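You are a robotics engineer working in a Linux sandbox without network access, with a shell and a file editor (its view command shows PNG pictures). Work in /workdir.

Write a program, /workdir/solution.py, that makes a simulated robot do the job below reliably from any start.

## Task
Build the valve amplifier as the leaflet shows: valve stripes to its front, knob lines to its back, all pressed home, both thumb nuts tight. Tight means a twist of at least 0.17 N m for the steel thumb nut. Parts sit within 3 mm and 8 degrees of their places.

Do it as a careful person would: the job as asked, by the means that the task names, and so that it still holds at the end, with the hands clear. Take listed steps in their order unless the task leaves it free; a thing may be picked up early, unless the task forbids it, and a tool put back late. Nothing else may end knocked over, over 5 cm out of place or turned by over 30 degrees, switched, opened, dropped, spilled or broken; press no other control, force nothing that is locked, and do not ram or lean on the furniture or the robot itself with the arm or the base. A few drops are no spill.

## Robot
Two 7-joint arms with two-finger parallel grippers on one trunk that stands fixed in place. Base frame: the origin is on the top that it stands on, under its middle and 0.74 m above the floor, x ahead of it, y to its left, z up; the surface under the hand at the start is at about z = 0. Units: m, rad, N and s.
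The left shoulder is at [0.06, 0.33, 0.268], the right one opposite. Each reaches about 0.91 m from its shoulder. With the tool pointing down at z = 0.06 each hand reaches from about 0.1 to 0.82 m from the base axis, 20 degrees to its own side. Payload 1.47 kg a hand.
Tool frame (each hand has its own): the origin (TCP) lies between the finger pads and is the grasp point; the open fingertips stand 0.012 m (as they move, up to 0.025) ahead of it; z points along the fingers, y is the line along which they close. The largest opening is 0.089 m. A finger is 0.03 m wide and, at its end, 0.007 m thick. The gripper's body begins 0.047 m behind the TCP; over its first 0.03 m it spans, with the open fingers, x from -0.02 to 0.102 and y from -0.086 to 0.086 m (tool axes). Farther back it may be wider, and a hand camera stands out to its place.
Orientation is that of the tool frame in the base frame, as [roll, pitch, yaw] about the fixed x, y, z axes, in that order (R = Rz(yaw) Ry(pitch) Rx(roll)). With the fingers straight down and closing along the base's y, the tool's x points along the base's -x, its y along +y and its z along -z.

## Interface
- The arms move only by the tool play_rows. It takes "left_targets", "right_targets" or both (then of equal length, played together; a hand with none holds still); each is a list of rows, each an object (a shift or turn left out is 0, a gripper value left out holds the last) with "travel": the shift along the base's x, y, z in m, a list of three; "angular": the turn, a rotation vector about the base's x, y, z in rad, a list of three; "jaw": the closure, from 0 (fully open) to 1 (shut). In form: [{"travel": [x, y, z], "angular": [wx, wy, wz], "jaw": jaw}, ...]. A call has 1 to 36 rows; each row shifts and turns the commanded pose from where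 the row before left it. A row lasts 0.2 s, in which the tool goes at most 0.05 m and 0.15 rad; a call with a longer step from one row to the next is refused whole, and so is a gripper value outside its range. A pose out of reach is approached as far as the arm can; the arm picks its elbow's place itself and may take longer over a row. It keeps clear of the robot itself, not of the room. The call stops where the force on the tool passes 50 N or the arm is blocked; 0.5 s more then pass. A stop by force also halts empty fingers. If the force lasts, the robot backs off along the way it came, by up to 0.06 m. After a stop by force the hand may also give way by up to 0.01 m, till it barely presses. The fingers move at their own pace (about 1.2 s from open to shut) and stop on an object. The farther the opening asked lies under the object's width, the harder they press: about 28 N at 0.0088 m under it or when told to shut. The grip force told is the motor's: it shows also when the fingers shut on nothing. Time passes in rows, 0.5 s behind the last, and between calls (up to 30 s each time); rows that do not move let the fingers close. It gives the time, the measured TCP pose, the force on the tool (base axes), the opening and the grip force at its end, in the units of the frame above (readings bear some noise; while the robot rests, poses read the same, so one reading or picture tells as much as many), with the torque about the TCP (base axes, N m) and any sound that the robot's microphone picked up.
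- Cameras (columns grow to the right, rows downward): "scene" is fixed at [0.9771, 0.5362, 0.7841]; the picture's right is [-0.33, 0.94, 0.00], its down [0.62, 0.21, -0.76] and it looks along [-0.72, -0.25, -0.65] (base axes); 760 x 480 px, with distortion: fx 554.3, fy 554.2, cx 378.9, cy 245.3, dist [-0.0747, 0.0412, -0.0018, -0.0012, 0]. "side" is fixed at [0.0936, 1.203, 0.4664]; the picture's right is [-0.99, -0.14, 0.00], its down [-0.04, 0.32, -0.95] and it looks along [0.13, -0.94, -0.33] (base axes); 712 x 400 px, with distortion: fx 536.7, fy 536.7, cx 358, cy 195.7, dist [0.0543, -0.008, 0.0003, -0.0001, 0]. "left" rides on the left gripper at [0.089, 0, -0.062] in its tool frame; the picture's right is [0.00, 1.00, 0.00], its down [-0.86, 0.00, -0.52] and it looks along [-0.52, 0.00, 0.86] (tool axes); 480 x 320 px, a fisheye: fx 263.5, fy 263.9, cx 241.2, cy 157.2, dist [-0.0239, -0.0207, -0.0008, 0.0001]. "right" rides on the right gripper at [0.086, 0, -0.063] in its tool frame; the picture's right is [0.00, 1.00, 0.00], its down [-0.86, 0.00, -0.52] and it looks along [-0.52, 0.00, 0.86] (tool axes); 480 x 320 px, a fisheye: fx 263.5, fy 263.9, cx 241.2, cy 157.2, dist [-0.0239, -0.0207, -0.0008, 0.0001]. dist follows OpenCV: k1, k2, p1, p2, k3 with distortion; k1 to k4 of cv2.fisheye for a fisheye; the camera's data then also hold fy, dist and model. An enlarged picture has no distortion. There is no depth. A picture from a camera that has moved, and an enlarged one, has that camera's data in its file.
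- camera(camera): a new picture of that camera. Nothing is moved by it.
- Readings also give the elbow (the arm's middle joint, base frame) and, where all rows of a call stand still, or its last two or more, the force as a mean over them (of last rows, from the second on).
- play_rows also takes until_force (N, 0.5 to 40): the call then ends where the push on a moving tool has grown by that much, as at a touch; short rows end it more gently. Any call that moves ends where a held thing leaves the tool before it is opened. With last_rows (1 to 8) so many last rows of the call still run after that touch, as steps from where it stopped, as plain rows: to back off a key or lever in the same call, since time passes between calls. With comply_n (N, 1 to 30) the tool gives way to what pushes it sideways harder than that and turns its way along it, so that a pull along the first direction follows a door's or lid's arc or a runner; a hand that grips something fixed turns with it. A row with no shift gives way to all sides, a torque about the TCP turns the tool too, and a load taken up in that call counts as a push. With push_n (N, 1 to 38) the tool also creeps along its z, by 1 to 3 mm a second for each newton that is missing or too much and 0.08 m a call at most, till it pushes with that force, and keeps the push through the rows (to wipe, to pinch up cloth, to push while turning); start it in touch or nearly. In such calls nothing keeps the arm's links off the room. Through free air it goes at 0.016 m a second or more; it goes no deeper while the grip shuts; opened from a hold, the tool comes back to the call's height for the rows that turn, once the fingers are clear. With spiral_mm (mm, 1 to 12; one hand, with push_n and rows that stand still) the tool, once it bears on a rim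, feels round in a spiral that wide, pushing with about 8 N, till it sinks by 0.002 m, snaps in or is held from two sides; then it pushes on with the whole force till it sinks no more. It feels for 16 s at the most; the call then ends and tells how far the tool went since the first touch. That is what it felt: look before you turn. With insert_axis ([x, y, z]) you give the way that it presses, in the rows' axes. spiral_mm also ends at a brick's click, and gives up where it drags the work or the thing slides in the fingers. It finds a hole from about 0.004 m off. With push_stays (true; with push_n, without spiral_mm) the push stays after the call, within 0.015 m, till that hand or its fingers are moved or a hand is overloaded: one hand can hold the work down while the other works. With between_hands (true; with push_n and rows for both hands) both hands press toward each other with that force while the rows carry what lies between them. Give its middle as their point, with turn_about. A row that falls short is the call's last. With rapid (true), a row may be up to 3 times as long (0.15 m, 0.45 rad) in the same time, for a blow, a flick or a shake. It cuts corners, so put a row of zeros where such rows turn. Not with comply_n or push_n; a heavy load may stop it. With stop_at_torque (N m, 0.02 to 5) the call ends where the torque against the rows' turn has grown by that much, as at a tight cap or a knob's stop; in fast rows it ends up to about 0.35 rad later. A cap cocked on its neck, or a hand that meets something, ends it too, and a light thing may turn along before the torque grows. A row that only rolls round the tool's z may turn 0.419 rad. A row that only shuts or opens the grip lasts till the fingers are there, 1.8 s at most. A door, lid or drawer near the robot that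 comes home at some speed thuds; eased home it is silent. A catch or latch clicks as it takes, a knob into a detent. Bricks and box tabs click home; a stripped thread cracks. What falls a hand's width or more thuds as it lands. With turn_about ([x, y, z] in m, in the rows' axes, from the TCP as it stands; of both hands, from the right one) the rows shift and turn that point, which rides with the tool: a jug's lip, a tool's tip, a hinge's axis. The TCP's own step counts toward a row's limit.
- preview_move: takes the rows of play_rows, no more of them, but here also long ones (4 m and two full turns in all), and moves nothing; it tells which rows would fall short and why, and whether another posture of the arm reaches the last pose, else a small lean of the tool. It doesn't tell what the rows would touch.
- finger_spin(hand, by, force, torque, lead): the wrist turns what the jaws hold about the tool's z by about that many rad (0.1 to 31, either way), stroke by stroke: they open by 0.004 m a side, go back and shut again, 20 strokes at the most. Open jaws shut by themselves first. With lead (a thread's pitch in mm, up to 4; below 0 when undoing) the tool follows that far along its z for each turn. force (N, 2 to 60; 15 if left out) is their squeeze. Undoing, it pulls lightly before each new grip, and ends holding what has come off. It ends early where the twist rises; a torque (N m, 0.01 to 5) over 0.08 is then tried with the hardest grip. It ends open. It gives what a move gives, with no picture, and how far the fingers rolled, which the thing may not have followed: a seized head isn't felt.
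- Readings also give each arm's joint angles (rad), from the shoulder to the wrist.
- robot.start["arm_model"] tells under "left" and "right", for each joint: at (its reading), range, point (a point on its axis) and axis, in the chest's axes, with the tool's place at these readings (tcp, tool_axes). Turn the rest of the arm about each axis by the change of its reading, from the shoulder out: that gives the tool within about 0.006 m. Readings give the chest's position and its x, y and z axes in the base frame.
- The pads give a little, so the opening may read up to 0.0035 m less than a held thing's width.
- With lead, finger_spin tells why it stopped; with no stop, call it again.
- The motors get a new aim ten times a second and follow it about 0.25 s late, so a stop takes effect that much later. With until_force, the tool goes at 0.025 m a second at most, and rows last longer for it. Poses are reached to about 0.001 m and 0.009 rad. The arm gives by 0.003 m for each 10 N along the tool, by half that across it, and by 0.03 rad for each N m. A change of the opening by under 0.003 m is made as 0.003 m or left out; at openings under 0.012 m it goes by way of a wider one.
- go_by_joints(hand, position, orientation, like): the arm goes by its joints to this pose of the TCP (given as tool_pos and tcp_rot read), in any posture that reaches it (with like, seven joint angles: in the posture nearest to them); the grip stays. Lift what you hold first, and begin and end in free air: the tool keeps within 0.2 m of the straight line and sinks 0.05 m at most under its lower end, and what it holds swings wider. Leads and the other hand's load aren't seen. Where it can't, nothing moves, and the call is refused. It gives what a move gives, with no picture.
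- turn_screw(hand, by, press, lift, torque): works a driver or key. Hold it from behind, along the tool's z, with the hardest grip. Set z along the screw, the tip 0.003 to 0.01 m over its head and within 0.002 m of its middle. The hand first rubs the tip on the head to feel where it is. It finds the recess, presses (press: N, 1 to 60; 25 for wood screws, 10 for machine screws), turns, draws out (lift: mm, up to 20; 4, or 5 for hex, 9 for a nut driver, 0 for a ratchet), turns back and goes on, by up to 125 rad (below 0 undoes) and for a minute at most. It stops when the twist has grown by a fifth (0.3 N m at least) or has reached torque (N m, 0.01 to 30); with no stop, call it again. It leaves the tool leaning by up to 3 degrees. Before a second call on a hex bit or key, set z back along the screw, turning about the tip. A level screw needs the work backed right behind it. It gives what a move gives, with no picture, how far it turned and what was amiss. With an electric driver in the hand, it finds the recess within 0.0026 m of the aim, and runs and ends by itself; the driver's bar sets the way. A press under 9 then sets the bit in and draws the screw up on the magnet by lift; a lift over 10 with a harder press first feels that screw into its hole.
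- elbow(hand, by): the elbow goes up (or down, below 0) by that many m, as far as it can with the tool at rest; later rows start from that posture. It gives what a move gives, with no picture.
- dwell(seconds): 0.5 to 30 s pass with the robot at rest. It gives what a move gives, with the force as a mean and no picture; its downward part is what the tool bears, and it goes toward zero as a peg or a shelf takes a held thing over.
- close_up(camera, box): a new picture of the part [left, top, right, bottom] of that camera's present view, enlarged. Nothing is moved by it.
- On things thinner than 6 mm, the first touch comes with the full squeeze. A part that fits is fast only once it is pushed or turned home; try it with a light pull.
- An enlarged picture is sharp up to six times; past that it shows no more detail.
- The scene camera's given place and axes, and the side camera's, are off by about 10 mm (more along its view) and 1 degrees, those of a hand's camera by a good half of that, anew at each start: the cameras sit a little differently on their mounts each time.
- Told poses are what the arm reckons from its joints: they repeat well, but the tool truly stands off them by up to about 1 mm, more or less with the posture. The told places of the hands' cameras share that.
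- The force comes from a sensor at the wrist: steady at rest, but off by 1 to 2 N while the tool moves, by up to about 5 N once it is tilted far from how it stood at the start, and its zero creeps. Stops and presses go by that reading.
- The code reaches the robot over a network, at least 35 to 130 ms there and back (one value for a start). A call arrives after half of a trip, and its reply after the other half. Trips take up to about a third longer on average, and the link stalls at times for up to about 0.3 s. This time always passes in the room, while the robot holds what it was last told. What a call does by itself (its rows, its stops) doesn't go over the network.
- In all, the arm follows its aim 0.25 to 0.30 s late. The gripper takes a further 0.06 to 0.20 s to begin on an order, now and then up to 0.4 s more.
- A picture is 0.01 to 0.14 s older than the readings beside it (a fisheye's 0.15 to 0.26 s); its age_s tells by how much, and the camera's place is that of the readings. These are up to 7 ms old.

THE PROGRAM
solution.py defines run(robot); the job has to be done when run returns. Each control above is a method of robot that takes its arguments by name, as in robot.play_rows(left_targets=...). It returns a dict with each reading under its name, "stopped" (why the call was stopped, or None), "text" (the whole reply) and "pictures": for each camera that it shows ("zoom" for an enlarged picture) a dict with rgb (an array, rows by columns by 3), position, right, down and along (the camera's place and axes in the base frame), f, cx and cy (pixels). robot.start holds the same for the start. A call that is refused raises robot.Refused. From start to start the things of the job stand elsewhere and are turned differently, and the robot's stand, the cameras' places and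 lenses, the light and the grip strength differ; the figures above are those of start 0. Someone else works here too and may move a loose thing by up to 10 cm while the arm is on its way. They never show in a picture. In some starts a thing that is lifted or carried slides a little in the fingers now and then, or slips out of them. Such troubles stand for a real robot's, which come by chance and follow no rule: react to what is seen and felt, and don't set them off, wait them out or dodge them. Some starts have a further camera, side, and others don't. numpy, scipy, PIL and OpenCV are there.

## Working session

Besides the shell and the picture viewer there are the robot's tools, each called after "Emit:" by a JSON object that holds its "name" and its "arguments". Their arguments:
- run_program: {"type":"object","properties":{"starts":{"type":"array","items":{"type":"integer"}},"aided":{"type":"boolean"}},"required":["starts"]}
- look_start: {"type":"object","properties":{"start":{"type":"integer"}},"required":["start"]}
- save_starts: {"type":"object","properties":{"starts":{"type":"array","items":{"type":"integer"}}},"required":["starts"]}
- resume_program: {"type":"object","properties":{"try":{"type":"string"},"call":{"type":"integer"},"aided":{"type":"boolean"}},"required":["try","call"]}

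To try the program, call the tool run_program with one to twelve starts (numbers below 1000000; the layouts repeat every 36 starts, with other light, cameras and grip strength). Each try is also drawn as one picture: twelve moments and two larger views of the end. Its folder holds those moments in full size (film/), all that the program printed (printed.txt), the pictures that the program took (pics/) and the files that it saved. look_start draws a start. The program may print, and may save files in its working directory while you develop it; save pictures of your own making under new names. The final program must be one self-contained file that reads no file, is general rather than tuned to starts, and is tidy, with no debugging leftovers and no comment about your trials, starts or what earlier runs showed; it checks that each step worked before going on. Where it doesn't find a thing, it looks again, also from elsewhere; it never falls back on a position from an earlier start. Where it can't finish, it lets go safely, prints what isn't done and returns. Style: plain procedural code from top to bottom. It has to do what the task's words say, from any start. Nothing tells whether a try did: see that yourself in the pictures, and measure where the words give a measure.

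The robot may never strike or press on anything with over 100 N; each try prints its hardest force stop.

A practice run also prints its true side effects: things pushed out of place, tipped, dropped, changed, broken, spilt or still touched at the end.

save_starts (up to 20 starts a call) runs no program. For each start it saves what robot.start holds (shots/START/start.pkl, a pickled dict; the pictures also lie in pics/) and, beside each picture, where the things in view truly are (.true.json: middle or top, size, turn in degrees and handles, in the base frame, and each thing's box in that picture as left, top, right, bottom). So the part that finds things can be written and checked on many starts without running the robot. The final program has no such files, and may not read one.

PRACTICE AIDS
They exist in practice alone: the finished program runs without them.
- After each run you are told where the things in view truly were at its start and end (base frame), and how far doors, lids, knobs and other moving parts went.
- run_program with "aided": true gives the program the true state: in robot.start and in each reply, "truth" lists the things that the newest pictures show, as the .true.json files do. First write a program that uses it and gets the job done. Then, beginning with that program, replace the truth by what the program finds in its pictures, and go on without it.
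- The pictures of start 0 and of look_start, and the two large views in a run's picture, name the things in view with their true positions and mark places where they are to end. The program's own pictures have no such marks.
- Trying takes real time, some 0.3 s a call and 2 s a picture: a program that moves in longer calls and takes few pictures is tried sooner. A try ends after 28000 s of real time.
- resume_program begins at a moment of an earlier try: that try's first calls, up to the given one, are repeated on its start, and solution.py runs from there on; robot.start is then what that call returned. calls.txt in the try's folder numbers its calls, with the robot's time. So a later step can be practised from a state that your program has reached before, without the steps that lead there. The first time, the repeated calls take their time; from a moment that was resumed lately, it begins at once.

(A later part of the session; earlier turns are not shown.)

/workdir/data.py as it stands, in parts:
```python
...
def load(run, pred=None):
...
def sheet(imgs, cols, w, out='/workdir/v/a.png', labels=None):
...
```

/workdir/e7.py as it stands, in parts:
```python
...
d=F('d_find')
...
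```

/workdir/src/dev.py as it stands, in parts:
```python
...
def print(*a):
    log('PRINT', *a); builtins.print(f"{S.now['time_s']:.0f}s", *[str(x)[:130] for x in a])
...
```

Emit:
{"name": "run_program", "arguments": {"starts": [293,294,295,296,297,298,303,304,307,312,314,322]}}

```text
start 293: the program ran to its end; ended at 1111 s after 434 calls; force stops 0; side effects: none; picture: runs/034_start293/film.png
truly, at the start (base frame, m): amplifier chassis middle [0.331, -0.06, 0.085], turned -80.0 degrees; valve shield middle [0.458, 0.129, 0.02], turned -175.0 degrees; valve shield middle [0.602, 0.374, 0.033], turned 12.0 degrees; valve guard middle [0.367, -0.414, 0.031], turned 1.0 degrees; short valve middle [0.261, 0.22, 0.047], turned -64.0 degrees; short valve middle [0.334, 0.312, 0.047], turned -119.0 degrees; tall valve middle [0.259, 0.31, 0.055], turned -79.0 degrees; tall valve middle [0.405, 0.268, 0.055], turned -104.0 degrees; fat valve middle [0.336, 0.222, 0.058], turned -54.0 degrees; cream knob middle [0.278, -0.293, 0.018], turned -64.0 degrees; cream knob middle [0.283, -0.344, 0.018], turned -156.0 degrees; cream knob middle [0.345, -0.28, 0.018], turned -129.0 degrees; red lamp cap middle [0.346, -0.34, 0.018], turned -89.0 degrees; steel thumb nut middle [0.465, -0.277, 0.018], turned -89.0 degrees; steel thumb nut middle [0.466, -0.337, 0.018], turned -89.0 degrees; amplifier leaflet middle [0.635, -0.026, 0.133], turned -90.0 degrees
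truly, at the end (base frame, m): amplifier chassis middle [0.33, -0.06, 0.085], turned -80.0 degrees; valve shield middle [0.322, -0.008, 0.085], turned 12.0 degrees; valve shield middle [0.313, 0.042, 0.085], turned -38.0 degrees; valve guard middle [0.331, -0.059, 0.161], turned 100.0 degrees; short valve middle [0.313, 0.043, 0.09], turned -80.0 degrees; short valve middle [0.322, -0.009, 0.09], turned -80.0 degrees; tall valve middle [0.339, -0.111, 0.098], turned -80.0 degrees; tall valve middle [0.33, -0.06, 0.098], turned -81.0 degrees; fat valve middle [0.348, -0.163, 0.101], turned -78.0 degrees; cream knob middle [0.261, -0.019, 0.064], turned -80.0 degrees; cream knob middle [0.269, -0.071, 0.064], turned -81.0 degrees; cream knob middle [0.252, 0.033, 0.064], turned -81.0 degrees; red lamp cap middle [0.282, -0.147, 0.064], turned -49.0 degrees; steel thumb nut middle [0.306, 0.083, 0.166], turned -61.0 degrees; steel thumb nut middle [0.355, -0.203, 0.166], turned -91.0 degrees; white synth plug middle [0.32, -0.623, 0.007], turned -90.0 degrees
The amplifier is built.

start 294: the program ran to its end; ended at 995 s after 386 calls; force stops 0; side effects: none; picture: runs/034_start294/film.png
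truly, at the start (base frame, m): amplifier chassis middle [0.292, 0.198, 0.085], turned -107.0 degrees; valve shield middle [0.348, 0.624, 0.033], turned -177.0 degrees; valve shield middle [0.492, 0.515, 0.033], turned -46.0 degrees; valve guard middle [0.32, -0.165, 0.031], turned 0.0 degrees; short valve middle [0.215, 0.455, 0.047], turned -65.0 degrees; short valve middle [0.29, 0.545, 0.047], turned -120.0 degrees; tall valve middle [0.215, 0.545, 0.055], turned -80.0 degrees; tall valve middle [0.36, 0.5, 0.055], turned -105.0 degrees; fat valve middle [0.29, 0.455, 0.058], turned -55.0 degrees; cream knob middle [0.206, -0.033, 0.018], turned 67.0 degrees; cream knob middle [0.22, -0.09, 0.018], turned -110.0 degrees; cream knob middle [0.3, -0.03, 0.018], turned -130.0 degrees; red lamp cap middle [0.3, -0.09, 0.018], turned -90.0 degrees; steel thumb nut middle [0.42, -0.03, 0.018], turned -90.0 degrees; steel thumb nut middle [0.42, -0.09, 0.018], turned -90.0 degrees; amplifier leaflet middle [0.615, 0.209, 0.133], turned -90.0 degrees
truly, at the end (base frame, m): amplifier chassis middle [0.292, 0.198, 0.085], turned -107.0 degrees; valve shield middle [0.308, 0.248, 0.085], turned 123.0 degrees; valve shield middle [0.323, 0.296, 0.085], turned -76.0 degrees; valve guard middle [0.292, 0.198, 0.161], turned 72.0 degrees; short valve middle [0.323, 0.297, 0.09], turned -107.0 degrees; short valve middle [0.308, 0.248, 0.09], turned -108.0 degrees; tall valve middle [0.277, 0.148, 0.098], turned -108.0 degrees; tall valve middle [0.292, 0.198, 0.098], turned -108.0 degrees; fat valve middle [0.261, 0.099, 0.101], turned -108.0 degrees; cream knob middle [0.249, 0.266, 0.064], turned -108.0 degrees; cream knob middle [0.233, 0.215, 0.064], turned -107.0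 degrees; cream knob middle [0.265, 0.317, 0.064], turned -107.0 degrees; red lamp cap middle [0.21, 0.142, 0.064], turned -81.0 degrees; steel thumb nut middle [0.336, 0.336, 0.166], turned -62.0 degrees; steel thumb nut middle [0.249, 0.06, 0.166], turned -121.0 degrees; yellow synth plug middle [0.27, 0.726, 0.007], turned -90.0 degrees
The amplifier is built.

start 295: the program ran to its end; ended at 1065 s after 411 calls; force stops 0; side effects: none; picture: runs/034_start295/film.png
truly, at the start (base frame, m): amplifier chassis middle [0.29, 0.19, 0.085], turned -84.0 degrees; valve shield middle [0.517, 0.583, 0.02], turned 86.0 degrees; valve shield middle [0.553, 0.496, 0.033], turned -127.0 degrees; valve guard middle [0.313, -0.162, 0.031], turned 0.0 degrees; short valve middle [0.215, 0.455, 0.047], turned -65.0 degrees; short valve middle [0.29, 0.545, 0.047], turned -120.0 degrees; tall valve middle [0.215, 0.545, 0.055], turned -80.0 degrees; tall valve middle [0.36, 0.5, 0.055], turned -105.0 degrees; fat valve middle [0.29, 0.455, 0.058], turned -55.0 degrees; cream knob middle [0.213, -0.027, 0.018], turned -60.0 degrees; cream knob middle [0.213, -0.087, 0.018], turned -110.0 degrees; cream knob middle [0.293, -0.027, 0.018], turned -130.0 degrees; red lamp cap middle [0.293, -0.087, 0.018], turned -90.0 degrees; steel thumb nut middle [0.413, -0.028, 0.018], turned -90.0 degrees; steel thumb nut middle [0.413, -0.088, 0.018], turned -90.0 degrees; knob board middle [0.313, -0.102, 0.013], turned -90.0 degrees
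truly, at the end (base frame, m): amplifier chassis middle [0.29, 0.19, 0.085], turned -84.0 degrees; valve shield middle [0.285, 0.242, 0.085], turned 115.0 degrees; valve shield middle [0.279, 0.294, 0.085], turned -157.0 degrees; valve guard middle [0.29, 0.19, 0.161], turned 96.0 degrees; short valve middle [0.28, 0.294, 0.09], turned -85.0 degrees; short valve middle [0.285, 0.242, 0.09], turned -84.0 degrees; tall valve middle [0.295, 0.139, 0.098], turned -85.0 degrees; tall valve middle [0.29, 0.19, 0.098], turned -84.0 degrees; fat valve middle [0.3, 0.087, 0.101], turned -84.0 degrees; cream knob middle [0.223, 0.236, 0.064], turned -84.0 degrees; cream knob middle [0.229, 0.183, 0.064], turned -84.0 degrees; cream knob middle [0.218, 0.289, 0.064], turned -84.0 degrees; red lamp cap middle [0.236, 0.107, 0.064], turned -79.0 degrees; steel thumb nut middle [0.276, 0.335, 0.166], turned -64.0 degrees; steel thumb nut middle [0.304, 0.046, 0.166], turned -114.0 degrees; yellow synth plug middle [0.27, 0.726, 0.007], turned -90.0 degrees
The amplifier is built.

start 296: the program ran to its end; ended at 942 s after 381 calls; force stops 0; side effects: none; picture: runs/034_start296/film.png
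truly, at the start (base frame, m): amplifier chassis middle [0.257, 0.19, 0.085], turned -92.0 degrees; valve shield middle [0.547, 0.506, 0.033], turned -16.0 degrees; valve shield middle [0.415, 0.268, 0.033], turned -168.0 degrees; valve guard middle [0.313, -0.166, 0.031], turned -1.0 degrees; short valve middle [0.208, 0.47, 0.047], turned -64.0 degrees; short valve middle [0.282, 0.561, 0.047], turned -119.0 degrees; tall valve middle [0.207, 0.56, 0.055], turned -79.0 degrees; tall valve middle [0.352, 0.517, 0.055], turned -104.0 degrees; fat valve middle [0.283, 0.471, 0.058], turned -54.0 degrees; cream knob middle [0.216, -0.029, 0.018], turned -61.0 degrees; cream knob middle [0.215, -0.089, 0.018], turned -111.0 degrees; cream knob middle [0.296, -0.031, 0.018], turned -131.0 degrees; red lamp cap middle [0.295, -0.091, 0.018], turned -91.0 degrees; steel thumb nut middle [0.416, -0.033, 0.018], turned -91.0 degrees; steel thumb nut middle [0.424, -0.08, 0.018], turned -1.0 degrees; amplifier leaflet middle [0.594, 0.206, 0.133], turned -94.0 degrees
truly, at the end (base frame, m): amplifier chassis middle [0.257, 0.19, 0.085], turned -92.0 degrees; valve shield middle [0.258, 0.242, 0.085], turned -56.0 degrees; valve shield middle [0.26, 0.294, 0.085], turned 153.0 degrees; valve guard middle [0.257, 0.188, 0.161], turned 88.0 degrees; short valve middle [0.26, 0.293, 0.09], turned -91.0 degrees; short valve middle [0.258, 0.242, 0.09], turned -91.0 degrees; tall valve middle [0.255, 0.138, 0.098], turned -92.0 degrees; tall valve middle [0.257, 0.19, 0.098], turned -93.0 degrees; fat valve middle [0.254, 0.086, 0.101], turned -92.0 degrees; cream knob middle [0.198, 0.296, 0.064], turned -92.0 degrees; cream knob middle [0.195, 0.19, 0.064], turned -91.0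 degrees; cream knob middle [0.196, 0.243, 0.064], turned -90.0 degrees; red lamp cap middle [0.193, 0.113, 0.064], turned -91.0 degrees; steel thumb nut middle [0.261, 0.334, 0.166], turned -65.0 degrees; steel thumb nut middle [0.253, 0.045, 0.166], turned -36.0 degrees; yellow synth plug middle [0.27, 0.702, 0.007], turned -90.0 degrees
The amplifier is built.

start 297: the program ran to its end; ended at 1020 s after 384 calls; force stops 0; side effects: none; picture: runs/034_start297/film.png
truly, at the start (base frame, m): amplifier chassis middle [0.304, 0.206, 0.085], turned -90.0 degrees; valve shield middle [0.473, 0.585, 0.042], turned 163.0 degrees; valve shield middle [0.653, 0.512, 0.033], turned -73.0 degrees; valve guard middle [0.37, -0.165, 0.031], turned 0.0 degrees; short valve middle [0.258, 0.457, 0.047], turned -67.0 degrees; short valve middle [0.336, 0.545, 0.047], turned -122.0 degrees; tall valve middle [0.261, 0.547, 0.055], turned -82.0 degrees; tall valve middle [0.405, 0.498, 0.055], turned -107.0 degrees; fat valve middle [0.333, 0.455, 0.058], turned -57.0 degrees; cream knob middle [0.27, -0.03, 0.018], turned -60.0 degrees; cream knob middle [0.27, -0.09, 0.018], turned -110.0 degrees; cream knob middle [0.35, -0.03, 0.018], turned -130.0 degrees; red lamp cap middle [0.35, -0.09, 0.018], turned -90.0 degrees; steel thumb nut middle [0.485, -0.042, 0.018], turned -71.0 degrees; steel thumb nut middle [0.47, -0.09, 0.018], turned -90.0 degrees; valve board middle [0.365, 0.499, 0.011], turned -92.0 degrees
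truly, at the end (base frame, m): amplifier chassis middle [0.304, 0.206, 0.085], turned -90.0 degrees; valve shield middle [0.304, 0.308, 0.085], turned 122.0 degrees; valve shield middle [0.305, 0.258, 0.085], turned -103.0 degrees; valve guard middle [0.305, 0.205, 0.161], turned 91.0 degrees; short valve middle [0.303, 0.31, 0.09], turned -89.0 degrees; short valve middle [0.304, 0.258, 0.09], turned -89.0 degrees; tall valve middle [0.304, 0.154, 0.098], turned -90.0 degrees; tall valve middle [0.304, 0.206, 0.098], turned -90.0 degrees; fat valve middle [0.305, 0.102, 0.101], turned -91.0 degrees; cream knob middle [0.241, 0.31, 0.064], turned -90.0 degrees; cream knob middle [0.242, 0.204, 0.064], turned -89.0 degrees; cream knob middle [0.242, 0.257, 0.064], turned -89.0 degrees; red lamp cap middle [0.243, 0.127, 0.064], turned -79.0 degrees; steel thumb nut middle [0.303, 0.351, 0.166], turned -32.0 degrees; steel thumb nut middle [0.305, 0.061, 0.166], turned -109.0 degrees; yellow synth plug middle [0.32, 0.726, 0.007], turned -90.0 degrees
The amplifier is built.

start 298: the program ran to its end; ended at 1114 s after 444 calls; force stops 0; side effects: none; picture: runs/034_start298/film.png
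truly, at the start (base frame, m): amplifier chassis middle [0.315, 0.212, 0.085], turned -89.0 degrees; valve shield middle [0.426, 0.357, 0.02], turned 2.0 degrees; valve shield middle [0.434, 0.572, 0.042], turned 49.0 degrees; valve guard middle [0.37, -0.165, 0.031], turned 0.0 degrees; short valve middle [0.265, 0.455, 0.047], turned -65.0 degrees; short valve middle [0.34, 0.545, 0.047], turned -120.0 degrees; tall valve middle [0.265, 0.545, 0.055], turned -80.0 degrees; tall valve middle [0.41, 0.5, 0.055], turned -105.0 degrees; fat valve middle [0.34, 0.455, 0.058], turned -55.0 degrees; cream knob middle [0.27, -0.03, 0.018], turned -60.0 degrees; cream knob middle [0.285, -0.09, 0.018], turned -170.0 degrees; cream knob middle [0.35, -0.03, 0.018], turned -130.0 degrees; red lamp cap middle [0.35, -0.09, 0.018], turned -90.0 degrees; steel thumb nut middle [0.47, -0.03, 0.018], turned -90.0 degrees; steel thumb nut middle [0.47, -0.09, 0.018], turned -90.0 degrees; red synth plug middle [0.32, 0.68, 0.007], turned -90.0 degrees
truly, at the end (base frame, m): amplifier chassis middle [0.315, 0.212, 0.085], turned -89.0 degrees; valve shield middle [0.314, 0.263, 0.085], turned -176.0 degrees; valve shield middle [0.313, 0.317, 0.085], turned 9.0 degrees; valve guard middle [0.314, 0.213, 0.161], turned 91.0 degrees; short valve middle [0.312, 0.316, 0.09], turned -88.0 degrees; short valve middle [0.313, 0.264, 0.09], turned -88.0 degrees; tall valve middle [0.316, 0.16, 0.098], turned -91.0 degrees; tall valve middle [0.315, 0.212, 0.098], turned -89.0 degrees; fat valve middle [0.317, 0.108, 0.101], turned -88.0 degrees; cream knob middle [0.25, 0.316, 0.064], turned -88.0 degrees; cream knob middle [0.253, 0.21, 0.064], turned -88.0 degrees; cream knob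 middle [0.251, 0.263, 0.064], turned -88.0 degrees; red lamp cap middle [0.255, 0.133, 0.064], turned -82.0 degrees; steel thumb nut middle [0.311, 0.357, 0.166], turned -65.0 degrees; steel thumb nut middle [0.318, 0.067, 0.166], turned -113.0 degrees; yellow synth plug middle [0.32, 0.726, 0.007], turned -90.0 degrees
The amplifier is built.

start 303: the program ran to its end; ended at 965 s after 379 calls; force stops 0; side effects: none; picture: runs/034_start303/film.png
truly, at the start (base frame, m): amplifier chassis middle [0.35, -0.036, 0.085], turned -96.0 degrees; valve shield middle [0.49, 0.263, 0.042], turned -99.0 degrees; valve shield middle [0.169, 0.051, 0.033], turned 88.0 degrees; valve guard middle [0.37, -0.415, 0.031], turned 0.0 degrees; short valve middle [0.265, 0.205, 0.047], turned -65.0 degrees; short valve middle [0.34, 0.295, 0.047], turned -120.0 degrees; tall valve middle [0.265, 0.295, 0.055], turned -80.0 degrees; tall valve middle [0.41, 0.25, 0.055], turned -105.0 degrees; fat valve middle [0.34, 0.205, 0.058], turned -55.0 degrees; cream knob middle [0.281, -0.284, 0.018], turned 133.0 degrees; cream knob middle [0.27, -0.34, 0.018], turned -110.0 degrees; cream knob middle [0.35, -0.28, 0.018], turned -130.0 degrees; red lamp cap middle [0.35, -0.34, 0.018], turned -90.0 degrees; steel thumb nut middle [0.47, -0.28, 0.018], turned -90.0 degrees; steel thumb nut middle [0.47, -0.34, 0.018], turned -90.0 degrees; amplifier leaflet middle [0.654, -0.043, 0.133], turned -87.0 degrees
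truly, at the end (base frame, m): amplifier chassis middle [0.35, -0.036, 0.085], turned -96.0 degrees; valve shield middle [0.356, 0.016, 0.085], turned -139.0 degrees; valve shield middle [0.36, 0.067, 0.085], turned 118.0 degrees; valve guard middle [0.349, -0.035, 0.161], turned 84.0 degrees; short valve middle [0.361, 0.067, 0.09], turned -95.0 degrees; short valve middle [0.355, 0.016, 0.09], turned -94.0 degrees; tall valve middle [0.344, -0.088, 0.098], turned -96.0 degrees; tall valve middle [0.35, -0.036, 0.098], turned -96.0 degrees; fat valve middle [0.339, -0.14, 0.101], turned -97.0 degrees; cream knob middle [0.294, 0.022, 0.064], turned -97.0 degrees; cream knob middle [0.288, -0.03, 0.064], turned -96.0 degrees; cream knob middle [0.3, 0.075, 0.064], turned -96.0 degrees; red lamp cap middle [0.28, -0.107, 0.064], turned -40.0 degrees; steel thumb nut middle [0.365, 0.108, 0.166], turned -63.0 degrees; steel thumb nut middle [0.334, -0.18, 0.166], turned -82.0 degrees; white synth plug middle [0.32, -0.623, 0.007], turned -90.0 degrees
The amplifier is built.

start 304: the program ran to its end; ended at 1050 s after 426 calls; force stops 0; side effects: none; picture: runs/034_start304/film.png
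truly, at the start (base frame, m): amplifier chassis middle [0.262, 0.2, 0.085], turned -106.0 degrees; valve shield middle [0.524, 0.623, 0.033], turned -1.0 degrees; valve shield middle [0.456, 0.513, 0.042], turned 161.0 degrees; valve guard middle [0.317, -0.159, 0.031], turned 1.0 degrees; short valve middle [0.215, 0.455, 0.047], turned -65.0 degrees; short valve middle [0.29, 0.545, 0.047], turned -120.0 degrees; tall valve middle [0.251, 0.529, 0.024], turned -20.0 degrees; tall valve middle [0.36, 0.5, 0.055], turned -105.0 degrees; fat valve middle [0.29, 0.455, 0.058], turned -55.0 degrees; cream knob middle [0.214, -0.027, 0.018], turned -59.0 degrees; cream knob middle [0.232, -0.107, 0.018], turned 1.0 degrees; cream knob middle [0.294, -0.025, 0.018], turned -129.0 degrees; red lamp cap middle [0.295, -0.085, 0.018], turned -89.0 degrees; steel thumb nut middle [0.413, -0.022, 0.018], turned -89.0 degrees; steel thumb nut middle [0.395, -0.089, 0.018], turned -88.0 degrees; knob board middle [0.315, -0.099, 0.013], turned -89.0 degrees
truly, at the end (base frame, m): amplifier chassis middle [0.262, 0.2, 0.085], turned -106.0 degrees; valve shield middle [0.278, 0.25, 0.085], turned -51.0 degrees; valve shield middle [0.291, 0.3, 0.085], turned 131.0 degrees; valve guard middle [0.263, 0.2, 0.161], turned 74.0 degrees; short valve middle [0.291, 0.299, 0.09], turned -107.0 degrees; short valve middle [0.277, 0.25, 0.09], turned -105.0 degrees; tall valve middle [0.248, 0.15, 0.098], turned -108.0 degrees; tall valve middle [0.262, 0.2, 0.098], turned -107.0 degrees; fat valve middle [0.233, 0.1, 0.101], turned -106.0 degrees; cream knob middle [0.217, 0.267, 0.064], turned -106.0 degrees; cream knob middle [0.202, 0.216, 0.064], turned -105.0 degrees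; cream knob middle [0.232, 0.318, 0.064], turned -106.0 degrees; red lamp cap middle [0.181, 0.142, 0.064], turned -88.0 degrees; steel thumb nut middle [0.303, 0.339, 0.166], turned -61.0 degrees; steel thumb nut middle [0.222, 0.06, 0.166], turned -117.0 degrees; yellow synth plug middle [0.27, 0.726, 0.007], turned -90.0 degrees
The amplifier is built.

start 307: the program ran to its end; ended at 1037 s after 393 calls; force stops 0; side effects: none; picture: runs/034_start307/film.png
truly, at the start (base frame, m): amplifier chassis middle [0.273, 0.222, 0.085], turned -92.0 degrees; valve shield middle [0.343, 0.569, 0.042], turned -65.0 degrees; valve shield middle [0.455, 0.16, 0.033], turned -153.0 degrees; valve guard middle [0.32, -0.165, 0.031], turned 0.0 degrees; short valve middle [0.215, 0.455, 0.047], turned -65.0 degrees; short valve middle [0.283, 0.562, 0.048], turned 68.0 degrees; tall valve middle [0.215, 0.545, 0.055], turned -80.0 degrees; tall valve middle [0.36, 0.5, 0.055], turned -105.0 degrees; fat valve middle [0.29, 0.455, 0.058], turned -55.0 degrees; cream knob middle [0.22, -0.03, 0.018], turned -60.0 degrees; cream knob middle [0.235, -0.107, 0.018], turned 55.0 degrees; cream knob middle [0.3, -0.03, 0.018], turned -130.0 degrees; red lamp cap middle [0.3, -0.09, 0.018], turned -90.0 degrees; steel thumb nut middle [0.42, -0.03, 0.018], turned -90.0 degrees; steel thumb nut middle [0.436, -0.103, 0.018], turned -2.0 degrees; valve board middle [0.32, 0.5, 0.011], turned -90.0 degrees
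truly, at the end (base frame, m): amplifier chassis middle [0.273, 0.222, 0.085], turned -92.0 degrees; valve shield middle [0.275, 0.273, 0.085], turned -116.0 degrees; valve shield middle [0.277, 0.326, 0.085], turned -133.0 degrees; valve guard middle [0.273, 0.222, 0.161], turned 88.0 degrees; short valve middle [0.277, 0.326, 0.09], turned -93.0 degrees; short valve middle [0.275, 0.274, 0.09], turned -91.0 degrees; tall valve middle [0.27, 0.17, 0.098], turned -94.0 degrees; tall valve middle [0.273, 0.222, 0.098], turned -93.0 degrees; fat valve middle [0.268, 0.118, 0.101], turned -94.0 degrees; cream knob middle [0.213, 0.277, 0.064], turned -92.0 degrees; cream knob middle [0.211, 0.224, 0.064], turned -91.0 degrees; cream knob middle [0.215, 0.33, 0.064], turned -92.0 degrees; red lamp cap middle [0.207, 0.147, 0.064], turned -81.0 degrees; steel thumb nut middle [0.279, 0.367, 0.166], turned -64.0 degrees; steel thumb nut middle [0.266, 0.077, 0.166], turned -24.0 degrees; yellow synth plug middle [0.27, 0.726, 0.007], turned -90.0 degrees
The amplifier is built.

start 312: the program ran to its end; ended at 1163 s after 451 calls; force stops 0; side effects: none; picture: runs/034_start312/film.png
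truly, at the start (base frame, m): amplifier chassis middle [0.282, 0.205, 0.085], turned -91.0 degrees; valve shield middle [0.454, 0.519, 0.042], turned -104.0 degrees; valve shield middle [0.56, 0.459, 0.033], turned 164.0 degrees; valve guard middle [0.32, -0.165, 0.031], turned 0.0 degrees; short valve middle [0.215, 0.455, 0.047], turned -65.0 degrees; short valve middle [0.29, 0.545, 0.047], turned -120.0 degrees; tall valve middle [0.215, 0.545, 0.055], turned -80.0 degrees; tall valve middle [0.364, 0.46, 0.025], turned 164.0 degrees; fat valve middle [0.29, 0.455, 0.058], turned -55.0 degrees; cream knob middle [0.22, -0.03, 0.018], turned -60.0 degrees; cream knob middle [0.206, -0.089, 0.018], turned 120.0 degrees; cream knob middle [0.3, -0.03, 0.018], turned -130.0 degrees; red lamp cap middle [0.3, -0.09, 0.018], turned -90.0 degrees; steel thumb nut middle [0.42, -0.03, 0.018], turned -90.0 degrees; steel thumb nut middle [0.425, -0.074, 0.018], turned 24.0 degrees; valve board middle [0.32, 0.5, 0.011], turned -90.0 degrees
truly, at the end (base frame, m): amplifier chassis middle [0.282, 0.205, 0.085], turned -91.0 degrees; valve shield middle [0.284, 0.309, 0.085], turned -133.0 degrees; valve shield middle [0.284, 0.257, 0.085], turned 135.0 degrees; valve guard middle [0.282, 0.206, 0.161], turned 88.0 degrees; short valve middle [0.284, 0.309, 0.09], turned -91.0 degrees; short valve middle [0.283, 0.257, 0.09], turned -90.0 degrees; tall valve middle [0.282, 0.205, 0.098], turned -92.0 degrees; tall valve middle [0.281, 0.153, 0.098], turned -91.0 degrees; fat valve middle [0.279, 0.101, 0.101], turned -92.0 degrees; cream knob middle [0.221, 0.259, 0.064], turned -89.0 degrees; cream knob middle [0.22, 0.206, 0.064], turned -91.0 degrees; cream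 knob middle [0.222, 0.312, 0.064], turned -91.0 degrees; red lamp cap middle [0.218, 0.129, 0.064], turned -78.0 degrees; steel thumb nut middle [0.285, 0.35, 0.166], turned -53.0 degrees; steel thumb nut middle [0.278, 0.06, 0.166], turned -10.0 degrees; yellow synth plug middle [0.27, 0.726, 0.007], turned -90.0 degrees
VOLUME knob: the fingers missed the knob
VOLUME knob: the knob is not where it was
The amplifier is built.

start 314: the program ran to its end; ended at 980 s after 380 calls; force stops 0; side effects: none; picture: runs/034_start314/film.png
truly, at the start (base frame, m): amplifier chassis middle [0.261, 0.216, 0.085], turned -90.0 degrees; valve shield middle [0.523, 0.482, 0.033], turned 21.0 degrees; valve shield middle [0.444, 0.263, 0.033], turned -62.0 degrees; valve guard middle [0.307, -0.173, 0.031], turned -3.0 degrees; short valve middle [0.215, 0.455, 0.047], turned -65.0 degrees; short valve middle [0.29, 0.545, 0.047], turned -120.0 degrees; tall valve middle [0.215, 0.545, 0.055], turned -80.0 degrees; tall valve middle [0.36, 0.5, 0.055], turned -105.0 degrees; fat valve middle [0.29, 0.455, 0.058], turned -55.0 degrees; cream knob middle [0.214, -0.033, 0.018], turned -63.0 degrees; cream knob middle [0.211, -0.093, 0.018], turned -113.0 degrees; cream knob middle [0.294, -0.037, 0.018], turned -133.0 degrees; red lamp cap middle [0.291, -0.097, 0.018], turned -93.0 degrees; steel thumb nut middle [0.414, -0.043, 0.018], turned -93.0 degrees; steel thumb nut middle [0.411, -0.103, 0.018], turned -93.0 degrees; valve board middle [0.32, 0.5, 0.011], turned -90.0 degrees
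truly, at the end (base frame, m): amplifier chassis middle [0.261, 0.216, 0.085], turned -90.0 degrees; valve shield middle [0.262, 0.268, 0.085], turned -19.0 degrees; valve shield middle [0.261, 0.321, 0.085], turned -52.0 degrees; valve guard middle [0.262, 0.216, 0.161], turned 90.0 degrees; short valve middle [0.261, 0.32, 0.09], turned -90.0 degrees; short valve middle [0.261, 0.268, 0.09], turned -90.0 degrees; tall valve middle [0.262, 0.164, 0.098], turned -91.0 degrees; tall valve middle [0.261, 0.216, 0.098], turned -89.0 degrees; fat valve middle [0.262, 0.112, 0.101], turned -91.0 degrees; cream knob middle [0.199, 0.321, 0.064], turned -90.0 degrees; cream knob middle [0.199, 0.215, 0.064], turned -89.0 degrees; cream knob middle [0.199, 0.268, 0.064], turned -90.0 degrees; red lamp cap middle [0.2, 0.138, 0.064], turned -83.0 degrees; steel thumb nut middle [0.261, 0.361, 0.166], turned -66.0 degrees; steel thumb nut middle [0.262, 0.071, 0.166], turned -114.0 degrees; yellow synth plug middle [0.27, 0.726, 0.007], turned -90.0 degrees
VOLUME knob: the knob is not where it was
The amplifier is built.

start 322: the program ran to its end; ended at 1104 s after 429 calls; force stops 0; side effects: none; picture: runs/034_start322/film.png
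truly, at the start (base frame, m): amplifier chassis middle [0.259, 0.195, 0.085], turned -91.0 degrees; valve shield middle [0.446, 0.458, 0.042], turned 45.0 degrees; valve shield middle [0.466, 0.345, 0.019], turned 4.0 degrees; valve guard middle [0.32, -0.165, 0.031], turned 0.0 degrees; short valve middle [0.21, 0.441, 0.047], turned -66.0 degrees; short valve middle [0.286, 0.531, 0.047], turned -121.0 degrees; tall valve middle [0.211, 0.531, 0.055], turned -81.0 degrees; tall valve middle [0.355, 0.485, 0.055], turned -106.0 degrees; fat valve middle [0.285, 0.441, 0.058], turned -56.0 degrees; cream knob middle [0.239, -0.033, 0.018], turned 137.0 degrees; cream knob middle [0.22, -0.09, 0.018], turned -110.0 degrees; cream knob middle [0.3, -0.03, 0.018], turned -130.0 degrees; red lamp cap middle [0.3, -0.09, 0.018], turned -90.0 degrees; steel thumb nut middle [0.436, -0.031, 0.018], turned 37.0 degrees; steel thumb nut middle [0.42, -0.09, 0.018], turned -90.0 degrees; valve board middle [0.315, 0.485, 0.011], turned -91.0 degrees
truly, at the end (base frame, m): amplifier chassis middle [0.259, 0.195, 0.085], turned -91.0 degrees; valve shield middle [0.26, 0.299, 0.085], turned 15.0 degrees; valve shield middle [0.26, 0.247, 0.085], turned -66.0 degrees; valve guard middle [0.259, 0.195, 0.161], turned 90.0 degrees; short valve middle [0.26, 0.299, 0.09], turned -90.0 degrees; short valve middle [0.26, 0.247, 0.09], turned -89.0 degrees; tall valve middle [0.258, 0.143, 0.098], turned -90.0 degrees; tall valve middle [0.259, 0.195, 0.098], turned -91.0 degrees; fat valve middle [0.258, 0.091, 0.101], turned -91.0 degrees; cream knob middle [0.198, 0.301, 0.064], turned -90.0 degrees; cream knob middle [0.197, 0.195, 0.064], turned -90.0 degrees; cream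 knob middle [0.198, 0.248, 0.064], turned -90.0 degrees; red lamp cap middle [0.196, 0.118, 0.064], turned -94.0 degrees; steel thumb nut middle [0.261, 0.34, 0.166], turned 64.0 degrees; steel thumb nut middle [0.257, 0.05, 0.166], turned -123.0 degrees; yellow synth plug middle [0.27, 0.726, 0.007], turned -90.0 degrees
The amplifier is built.
```

```bash
cd /workdir; ls shots | head -3; f=$(ls shots/*/pics/*scene.true.json | head -1); python - <<EOF
import json
j=json.load(open("$f"))
j=j if isinstance(j,list) else j
for t in (j if isinstance(j,list) else j.get('things',j)):
    if isinstance(t,dict) and ('guard' in t.get('name','') or 'cap' in t.get('name','') or 'place' in str(t).lower()): print(t)
print(type(j), (j.keys() if isinstance(j,dict) else [t['name'] for t in j]))
EOF
ls start0/pics; ls runs/034_start322/film; cat runs/034_start322/calls.txt | tail -32
```

```text
0
1
10
{'name': 'valve guard', 'centre': [0.32, -0.165, 0.031], 'size': [0.32, 0.044, 0.012], 'yaw': 0.0, 'tilt': 0, 'foot_top_z': [0.025, 0.037], 'box': [97, 212, 211, 318]}
{'name': 'red lamp cap', 'centre': [0.3, -0.09, 0.018], 'size': [0.021, 0.021, 0.018], 'yaw': -90.0, 'tilt': 0, 'foot_top_z': [0.009, 0.027], 'box': [192, 260, 203, 272]}
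<class 'dict'> dict_keys(['time_s', 'things'])
000_left.json
000_left.png
000_right.json
000_right.png
000_scene.json
000_scene.png
000_side.json
000_side.png
00_0s.png
01_25s.png
02_72s.png
03_116s.png
04_154s.png
05_234s.png
06_291s.png
07_406s.png
08_511s.png
09_630s.png
10_1008s.png
11_1104s.png
398 834.6 s finger_spin
399 842.4 s play_rows
400 845.4 s play_rows
401 917.6 s finger_spin
402 918.6 s play_rows
403 919.6 s play_rows
404 919.7 s close_up
405 924.3 s play_rows
406 924.4 s close_up
407 927.2 s play_rows
408 930.2 s play_rows
409 931.6 s play_rows
410 932.6 s play_rows
411 933.6 s play_rows
412 936.9 s play_rows
413 937.0 s close_up
414 937.2 s close_up
415 937.3 s close_up
416 939.0 s play_rows
417 941.2 s play_rows
418 942.2 s play_rows
419 943.6 s play_rows
420 1008.0 s finger_spin
421 1009.4 s play_rows
422 1071.2 s finger_spin
423 1072.4 s play_rows
424 1097.4 s finger_spin
425 1098.4 s play_rows
426 1099.4 s play_rows
427 1099.5 s close_up
428 1100.6 s play_rows
429 1103.9 s go_by_joints
```

View /workdir/start0/pics/000_scene.png

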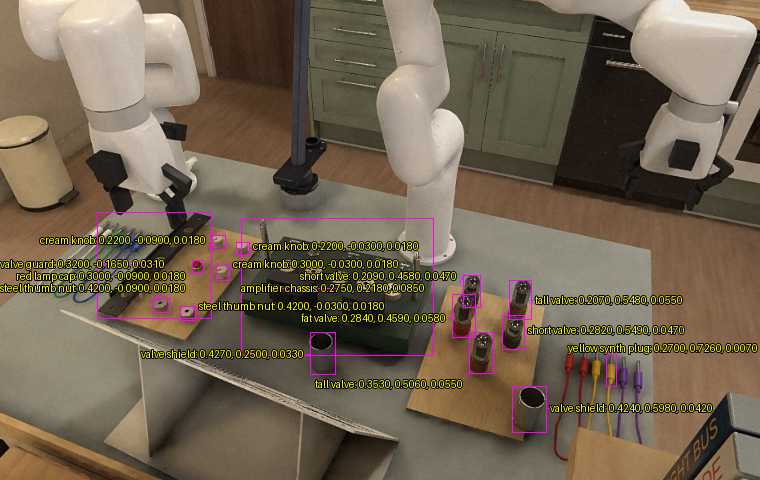

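```bash
cd /workdir; ls v | head -50; grep -n '"guard"' src/c_shapes.py; sed -n 1,75p src/c_shapes.py; python - <<'EOF'
from data import *
V=load('029_start260',lambda d:'confirmed' in d['stack'] and 'find_guard' in d['stack'] or d['stack'][-1:]==['examine'] and len(d['state']['fitted'])==11 or d['stack'][-1:]==['inspect_seat'] and len(d['state']['fitted'])==11)
sheet([v['rgb'] for v in V],3,440,labels=[f"{v['call']} {v['stack'][-1]}" for v in V])
EOF
```

```text
a.png
b.png
ba.pkl
cal1L.npy
m1.txt
m2.txt


# ---------------------------------------------------------------- what the things look like

def millimetres(values):
    return np.array(values, float) / 1000


def dome(z, radius, height):
    return [(z + height * np.sin(a), radius * np.cos(a)) for a in np.linspace(0, np.pi / 2, 7)]


def valve_shape(glass, height, getter_radius):
    """A valve's solid profile, rings and glass."""
    getter = height - 8.2
    solid = [(12, 0), (12, 15.9), (31, 15.9), (31, 0), (getter, 0)] + dome(getter, getter_radius, 7.4)
    rings = [(12, 15.9), (31, 15.9), (39.5, 11.3), (height - 17.4, 11.3), (getter, getter_radius)]
    return solid, rings, glass


# Profiles and rings as (z, r) in mm.
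TURNED = {
    "knob": ([(0, 0), (0, 13.4), (3, 13.4), (3.3, 11.4), (17.8, 10.8), (17.8, 0)],
             [(0, 3.2), (0, 13.4), (3, 13.4), (17.8, 10.8)]),
    "cap": ([(0, 0), (0, 10.5), (8.8, 10.5), (8.9, 9.4), (12.3, 8.8), (17.6, 4.9), (17.6, 0)],
            [(0, 5.7), (0, 10.5), (8.8, 10.5), (8.8, 9.4), (17.6, 4.9)]),
    "nut": ([(0, 0), (0, 8.8), (5, 8.8), (5.1, 12.2), (16.5, 12.2), (17, 11.9), (17, 0)],
            [(0, 3.7), (0, 8.8), (4.8, 9.0), (5.1, 11.9), (17, 11.9), (16.7, 3.4)]),
    "shield": ([(0, 0), (0, 19.3), (65.8, 19.3), (65.8, 0)],
               [(0, 17.9), (0, 19.3), (8.7, 19.3), (57.3, 19.3), (65.8, 19.3), (65.8, 17.9)]),
    "stud": ([(0, 0), (0, 2.5), (11.5, 2.5), (11.5, 0)], [(11.5, 2.5)]),
    "short": valve_shape([(31, 14.1)] + dome(61, 14.1, 12.7), 74, 12.5),
    "tall": valve_shape([(31, 14.7)] + dome(77.2, 14.7, 12.5), 90, 12.7),
    "fat": valve_shape([(31, 13.4), (64.5, 19), (79.3, 14)] + dome(85.5, 14, 10.5), 96, 12.1),
}


def chassis_edges():
    edges = [frame_lines(-0.1596, 0.1596, -0.0945, 0.0945, 0.0498, 0.004), ring(PILOT, FRONT_ROW, 0.0547, 0.0113)]
    for x in SOCKETS:
        edges += [ring(x, 0, SOCKET_TOP, 0.00444), ring(x, 0, SOCKET_TOP - 0.0004, 0.01642, 0.0015),
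                  frame_lines(x - 0.002, x + 0.002, -0.016, -0.011, SOCKET_TOP, 0.001)]
        edges += [ring(x + 0.00872 * np.cos(a), 0.00872 * np.sin(a), SOCKET_TOP, 0.00163)
                  for a in np.radians(np.arange(22.5, 360, 45))]
    for x in DIALS:
        for a in np.radians(np.arange(-45, 226, 27)):
            for flank in (-0.0005, 0.0005):
                centre = [x, FRONT_ROW, DECK + 0.0002] + flank * compass(a + np.pi / 2)
                edges.append(line(centre + 0.015 * compass(a), centre + 0.0172 * compass(a), 0.001))
    for x in POSTS:
        edges += [ring(x, 0, 0.155, 0.0055), ring(x, 0, POST_TOP, 0.0025)]
    return np.vstack(edges)


def guard_edges():
    face = 0.0024
    edges = [ring(x, 0, face, 0.0109) for x in SOCKETS] + [ring(x, 0, face, 0.004) for x in POSTS]
    for s in (-1, 1):
        edges += [line([s * 0.16, -0.022, face], [s * 0.16, 0.022, face]),
                  line([-0.13, s * 0.022, 0.0115], [0.13, s * 0.022, 0.0115], 0.003)]
        edges += [line([end * 0.13, s * 0.022, face], [end * 0.16, s * 0.022, face]) for end in (-1, 1)]
    return np.vstack(edges)


def leaflet_edges():
    """Its border and the dark plan in its corner."""
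    return np.vstack([frame_lines(-0.21, 0.21, 0, 0.297, 0, 0.006), frame_lines(0.044, 0.158, 0.011, 0.075, 0, 0.004)])


PROFILES = {kind: millimetres(shape[0]) for kind, shape in TURNED.items()}
SURFACES = {kind: [lathe(millimetres(profile)) for profile in shape[::2]] for kind, shape in TURNED.items()}
EDGES = {kind: np.vstack([ring(0, 0, z, r) for z, r in millimetres(shape[1])]) for kind, shape in TURNED.items()}
EDGES.update(chassis=chassis_edges(), guard=guard_edges(), leaflet=leaflet_edges(),
             cup=np.vstack([ring(0, 0, 0.012, 0.011), ring(0, 0, 0.012, 0.0145)]),
             pointer=frame_lines(-0.0013, 0.0013, 0, 0.0102, 0.0184, 0.0002))
```

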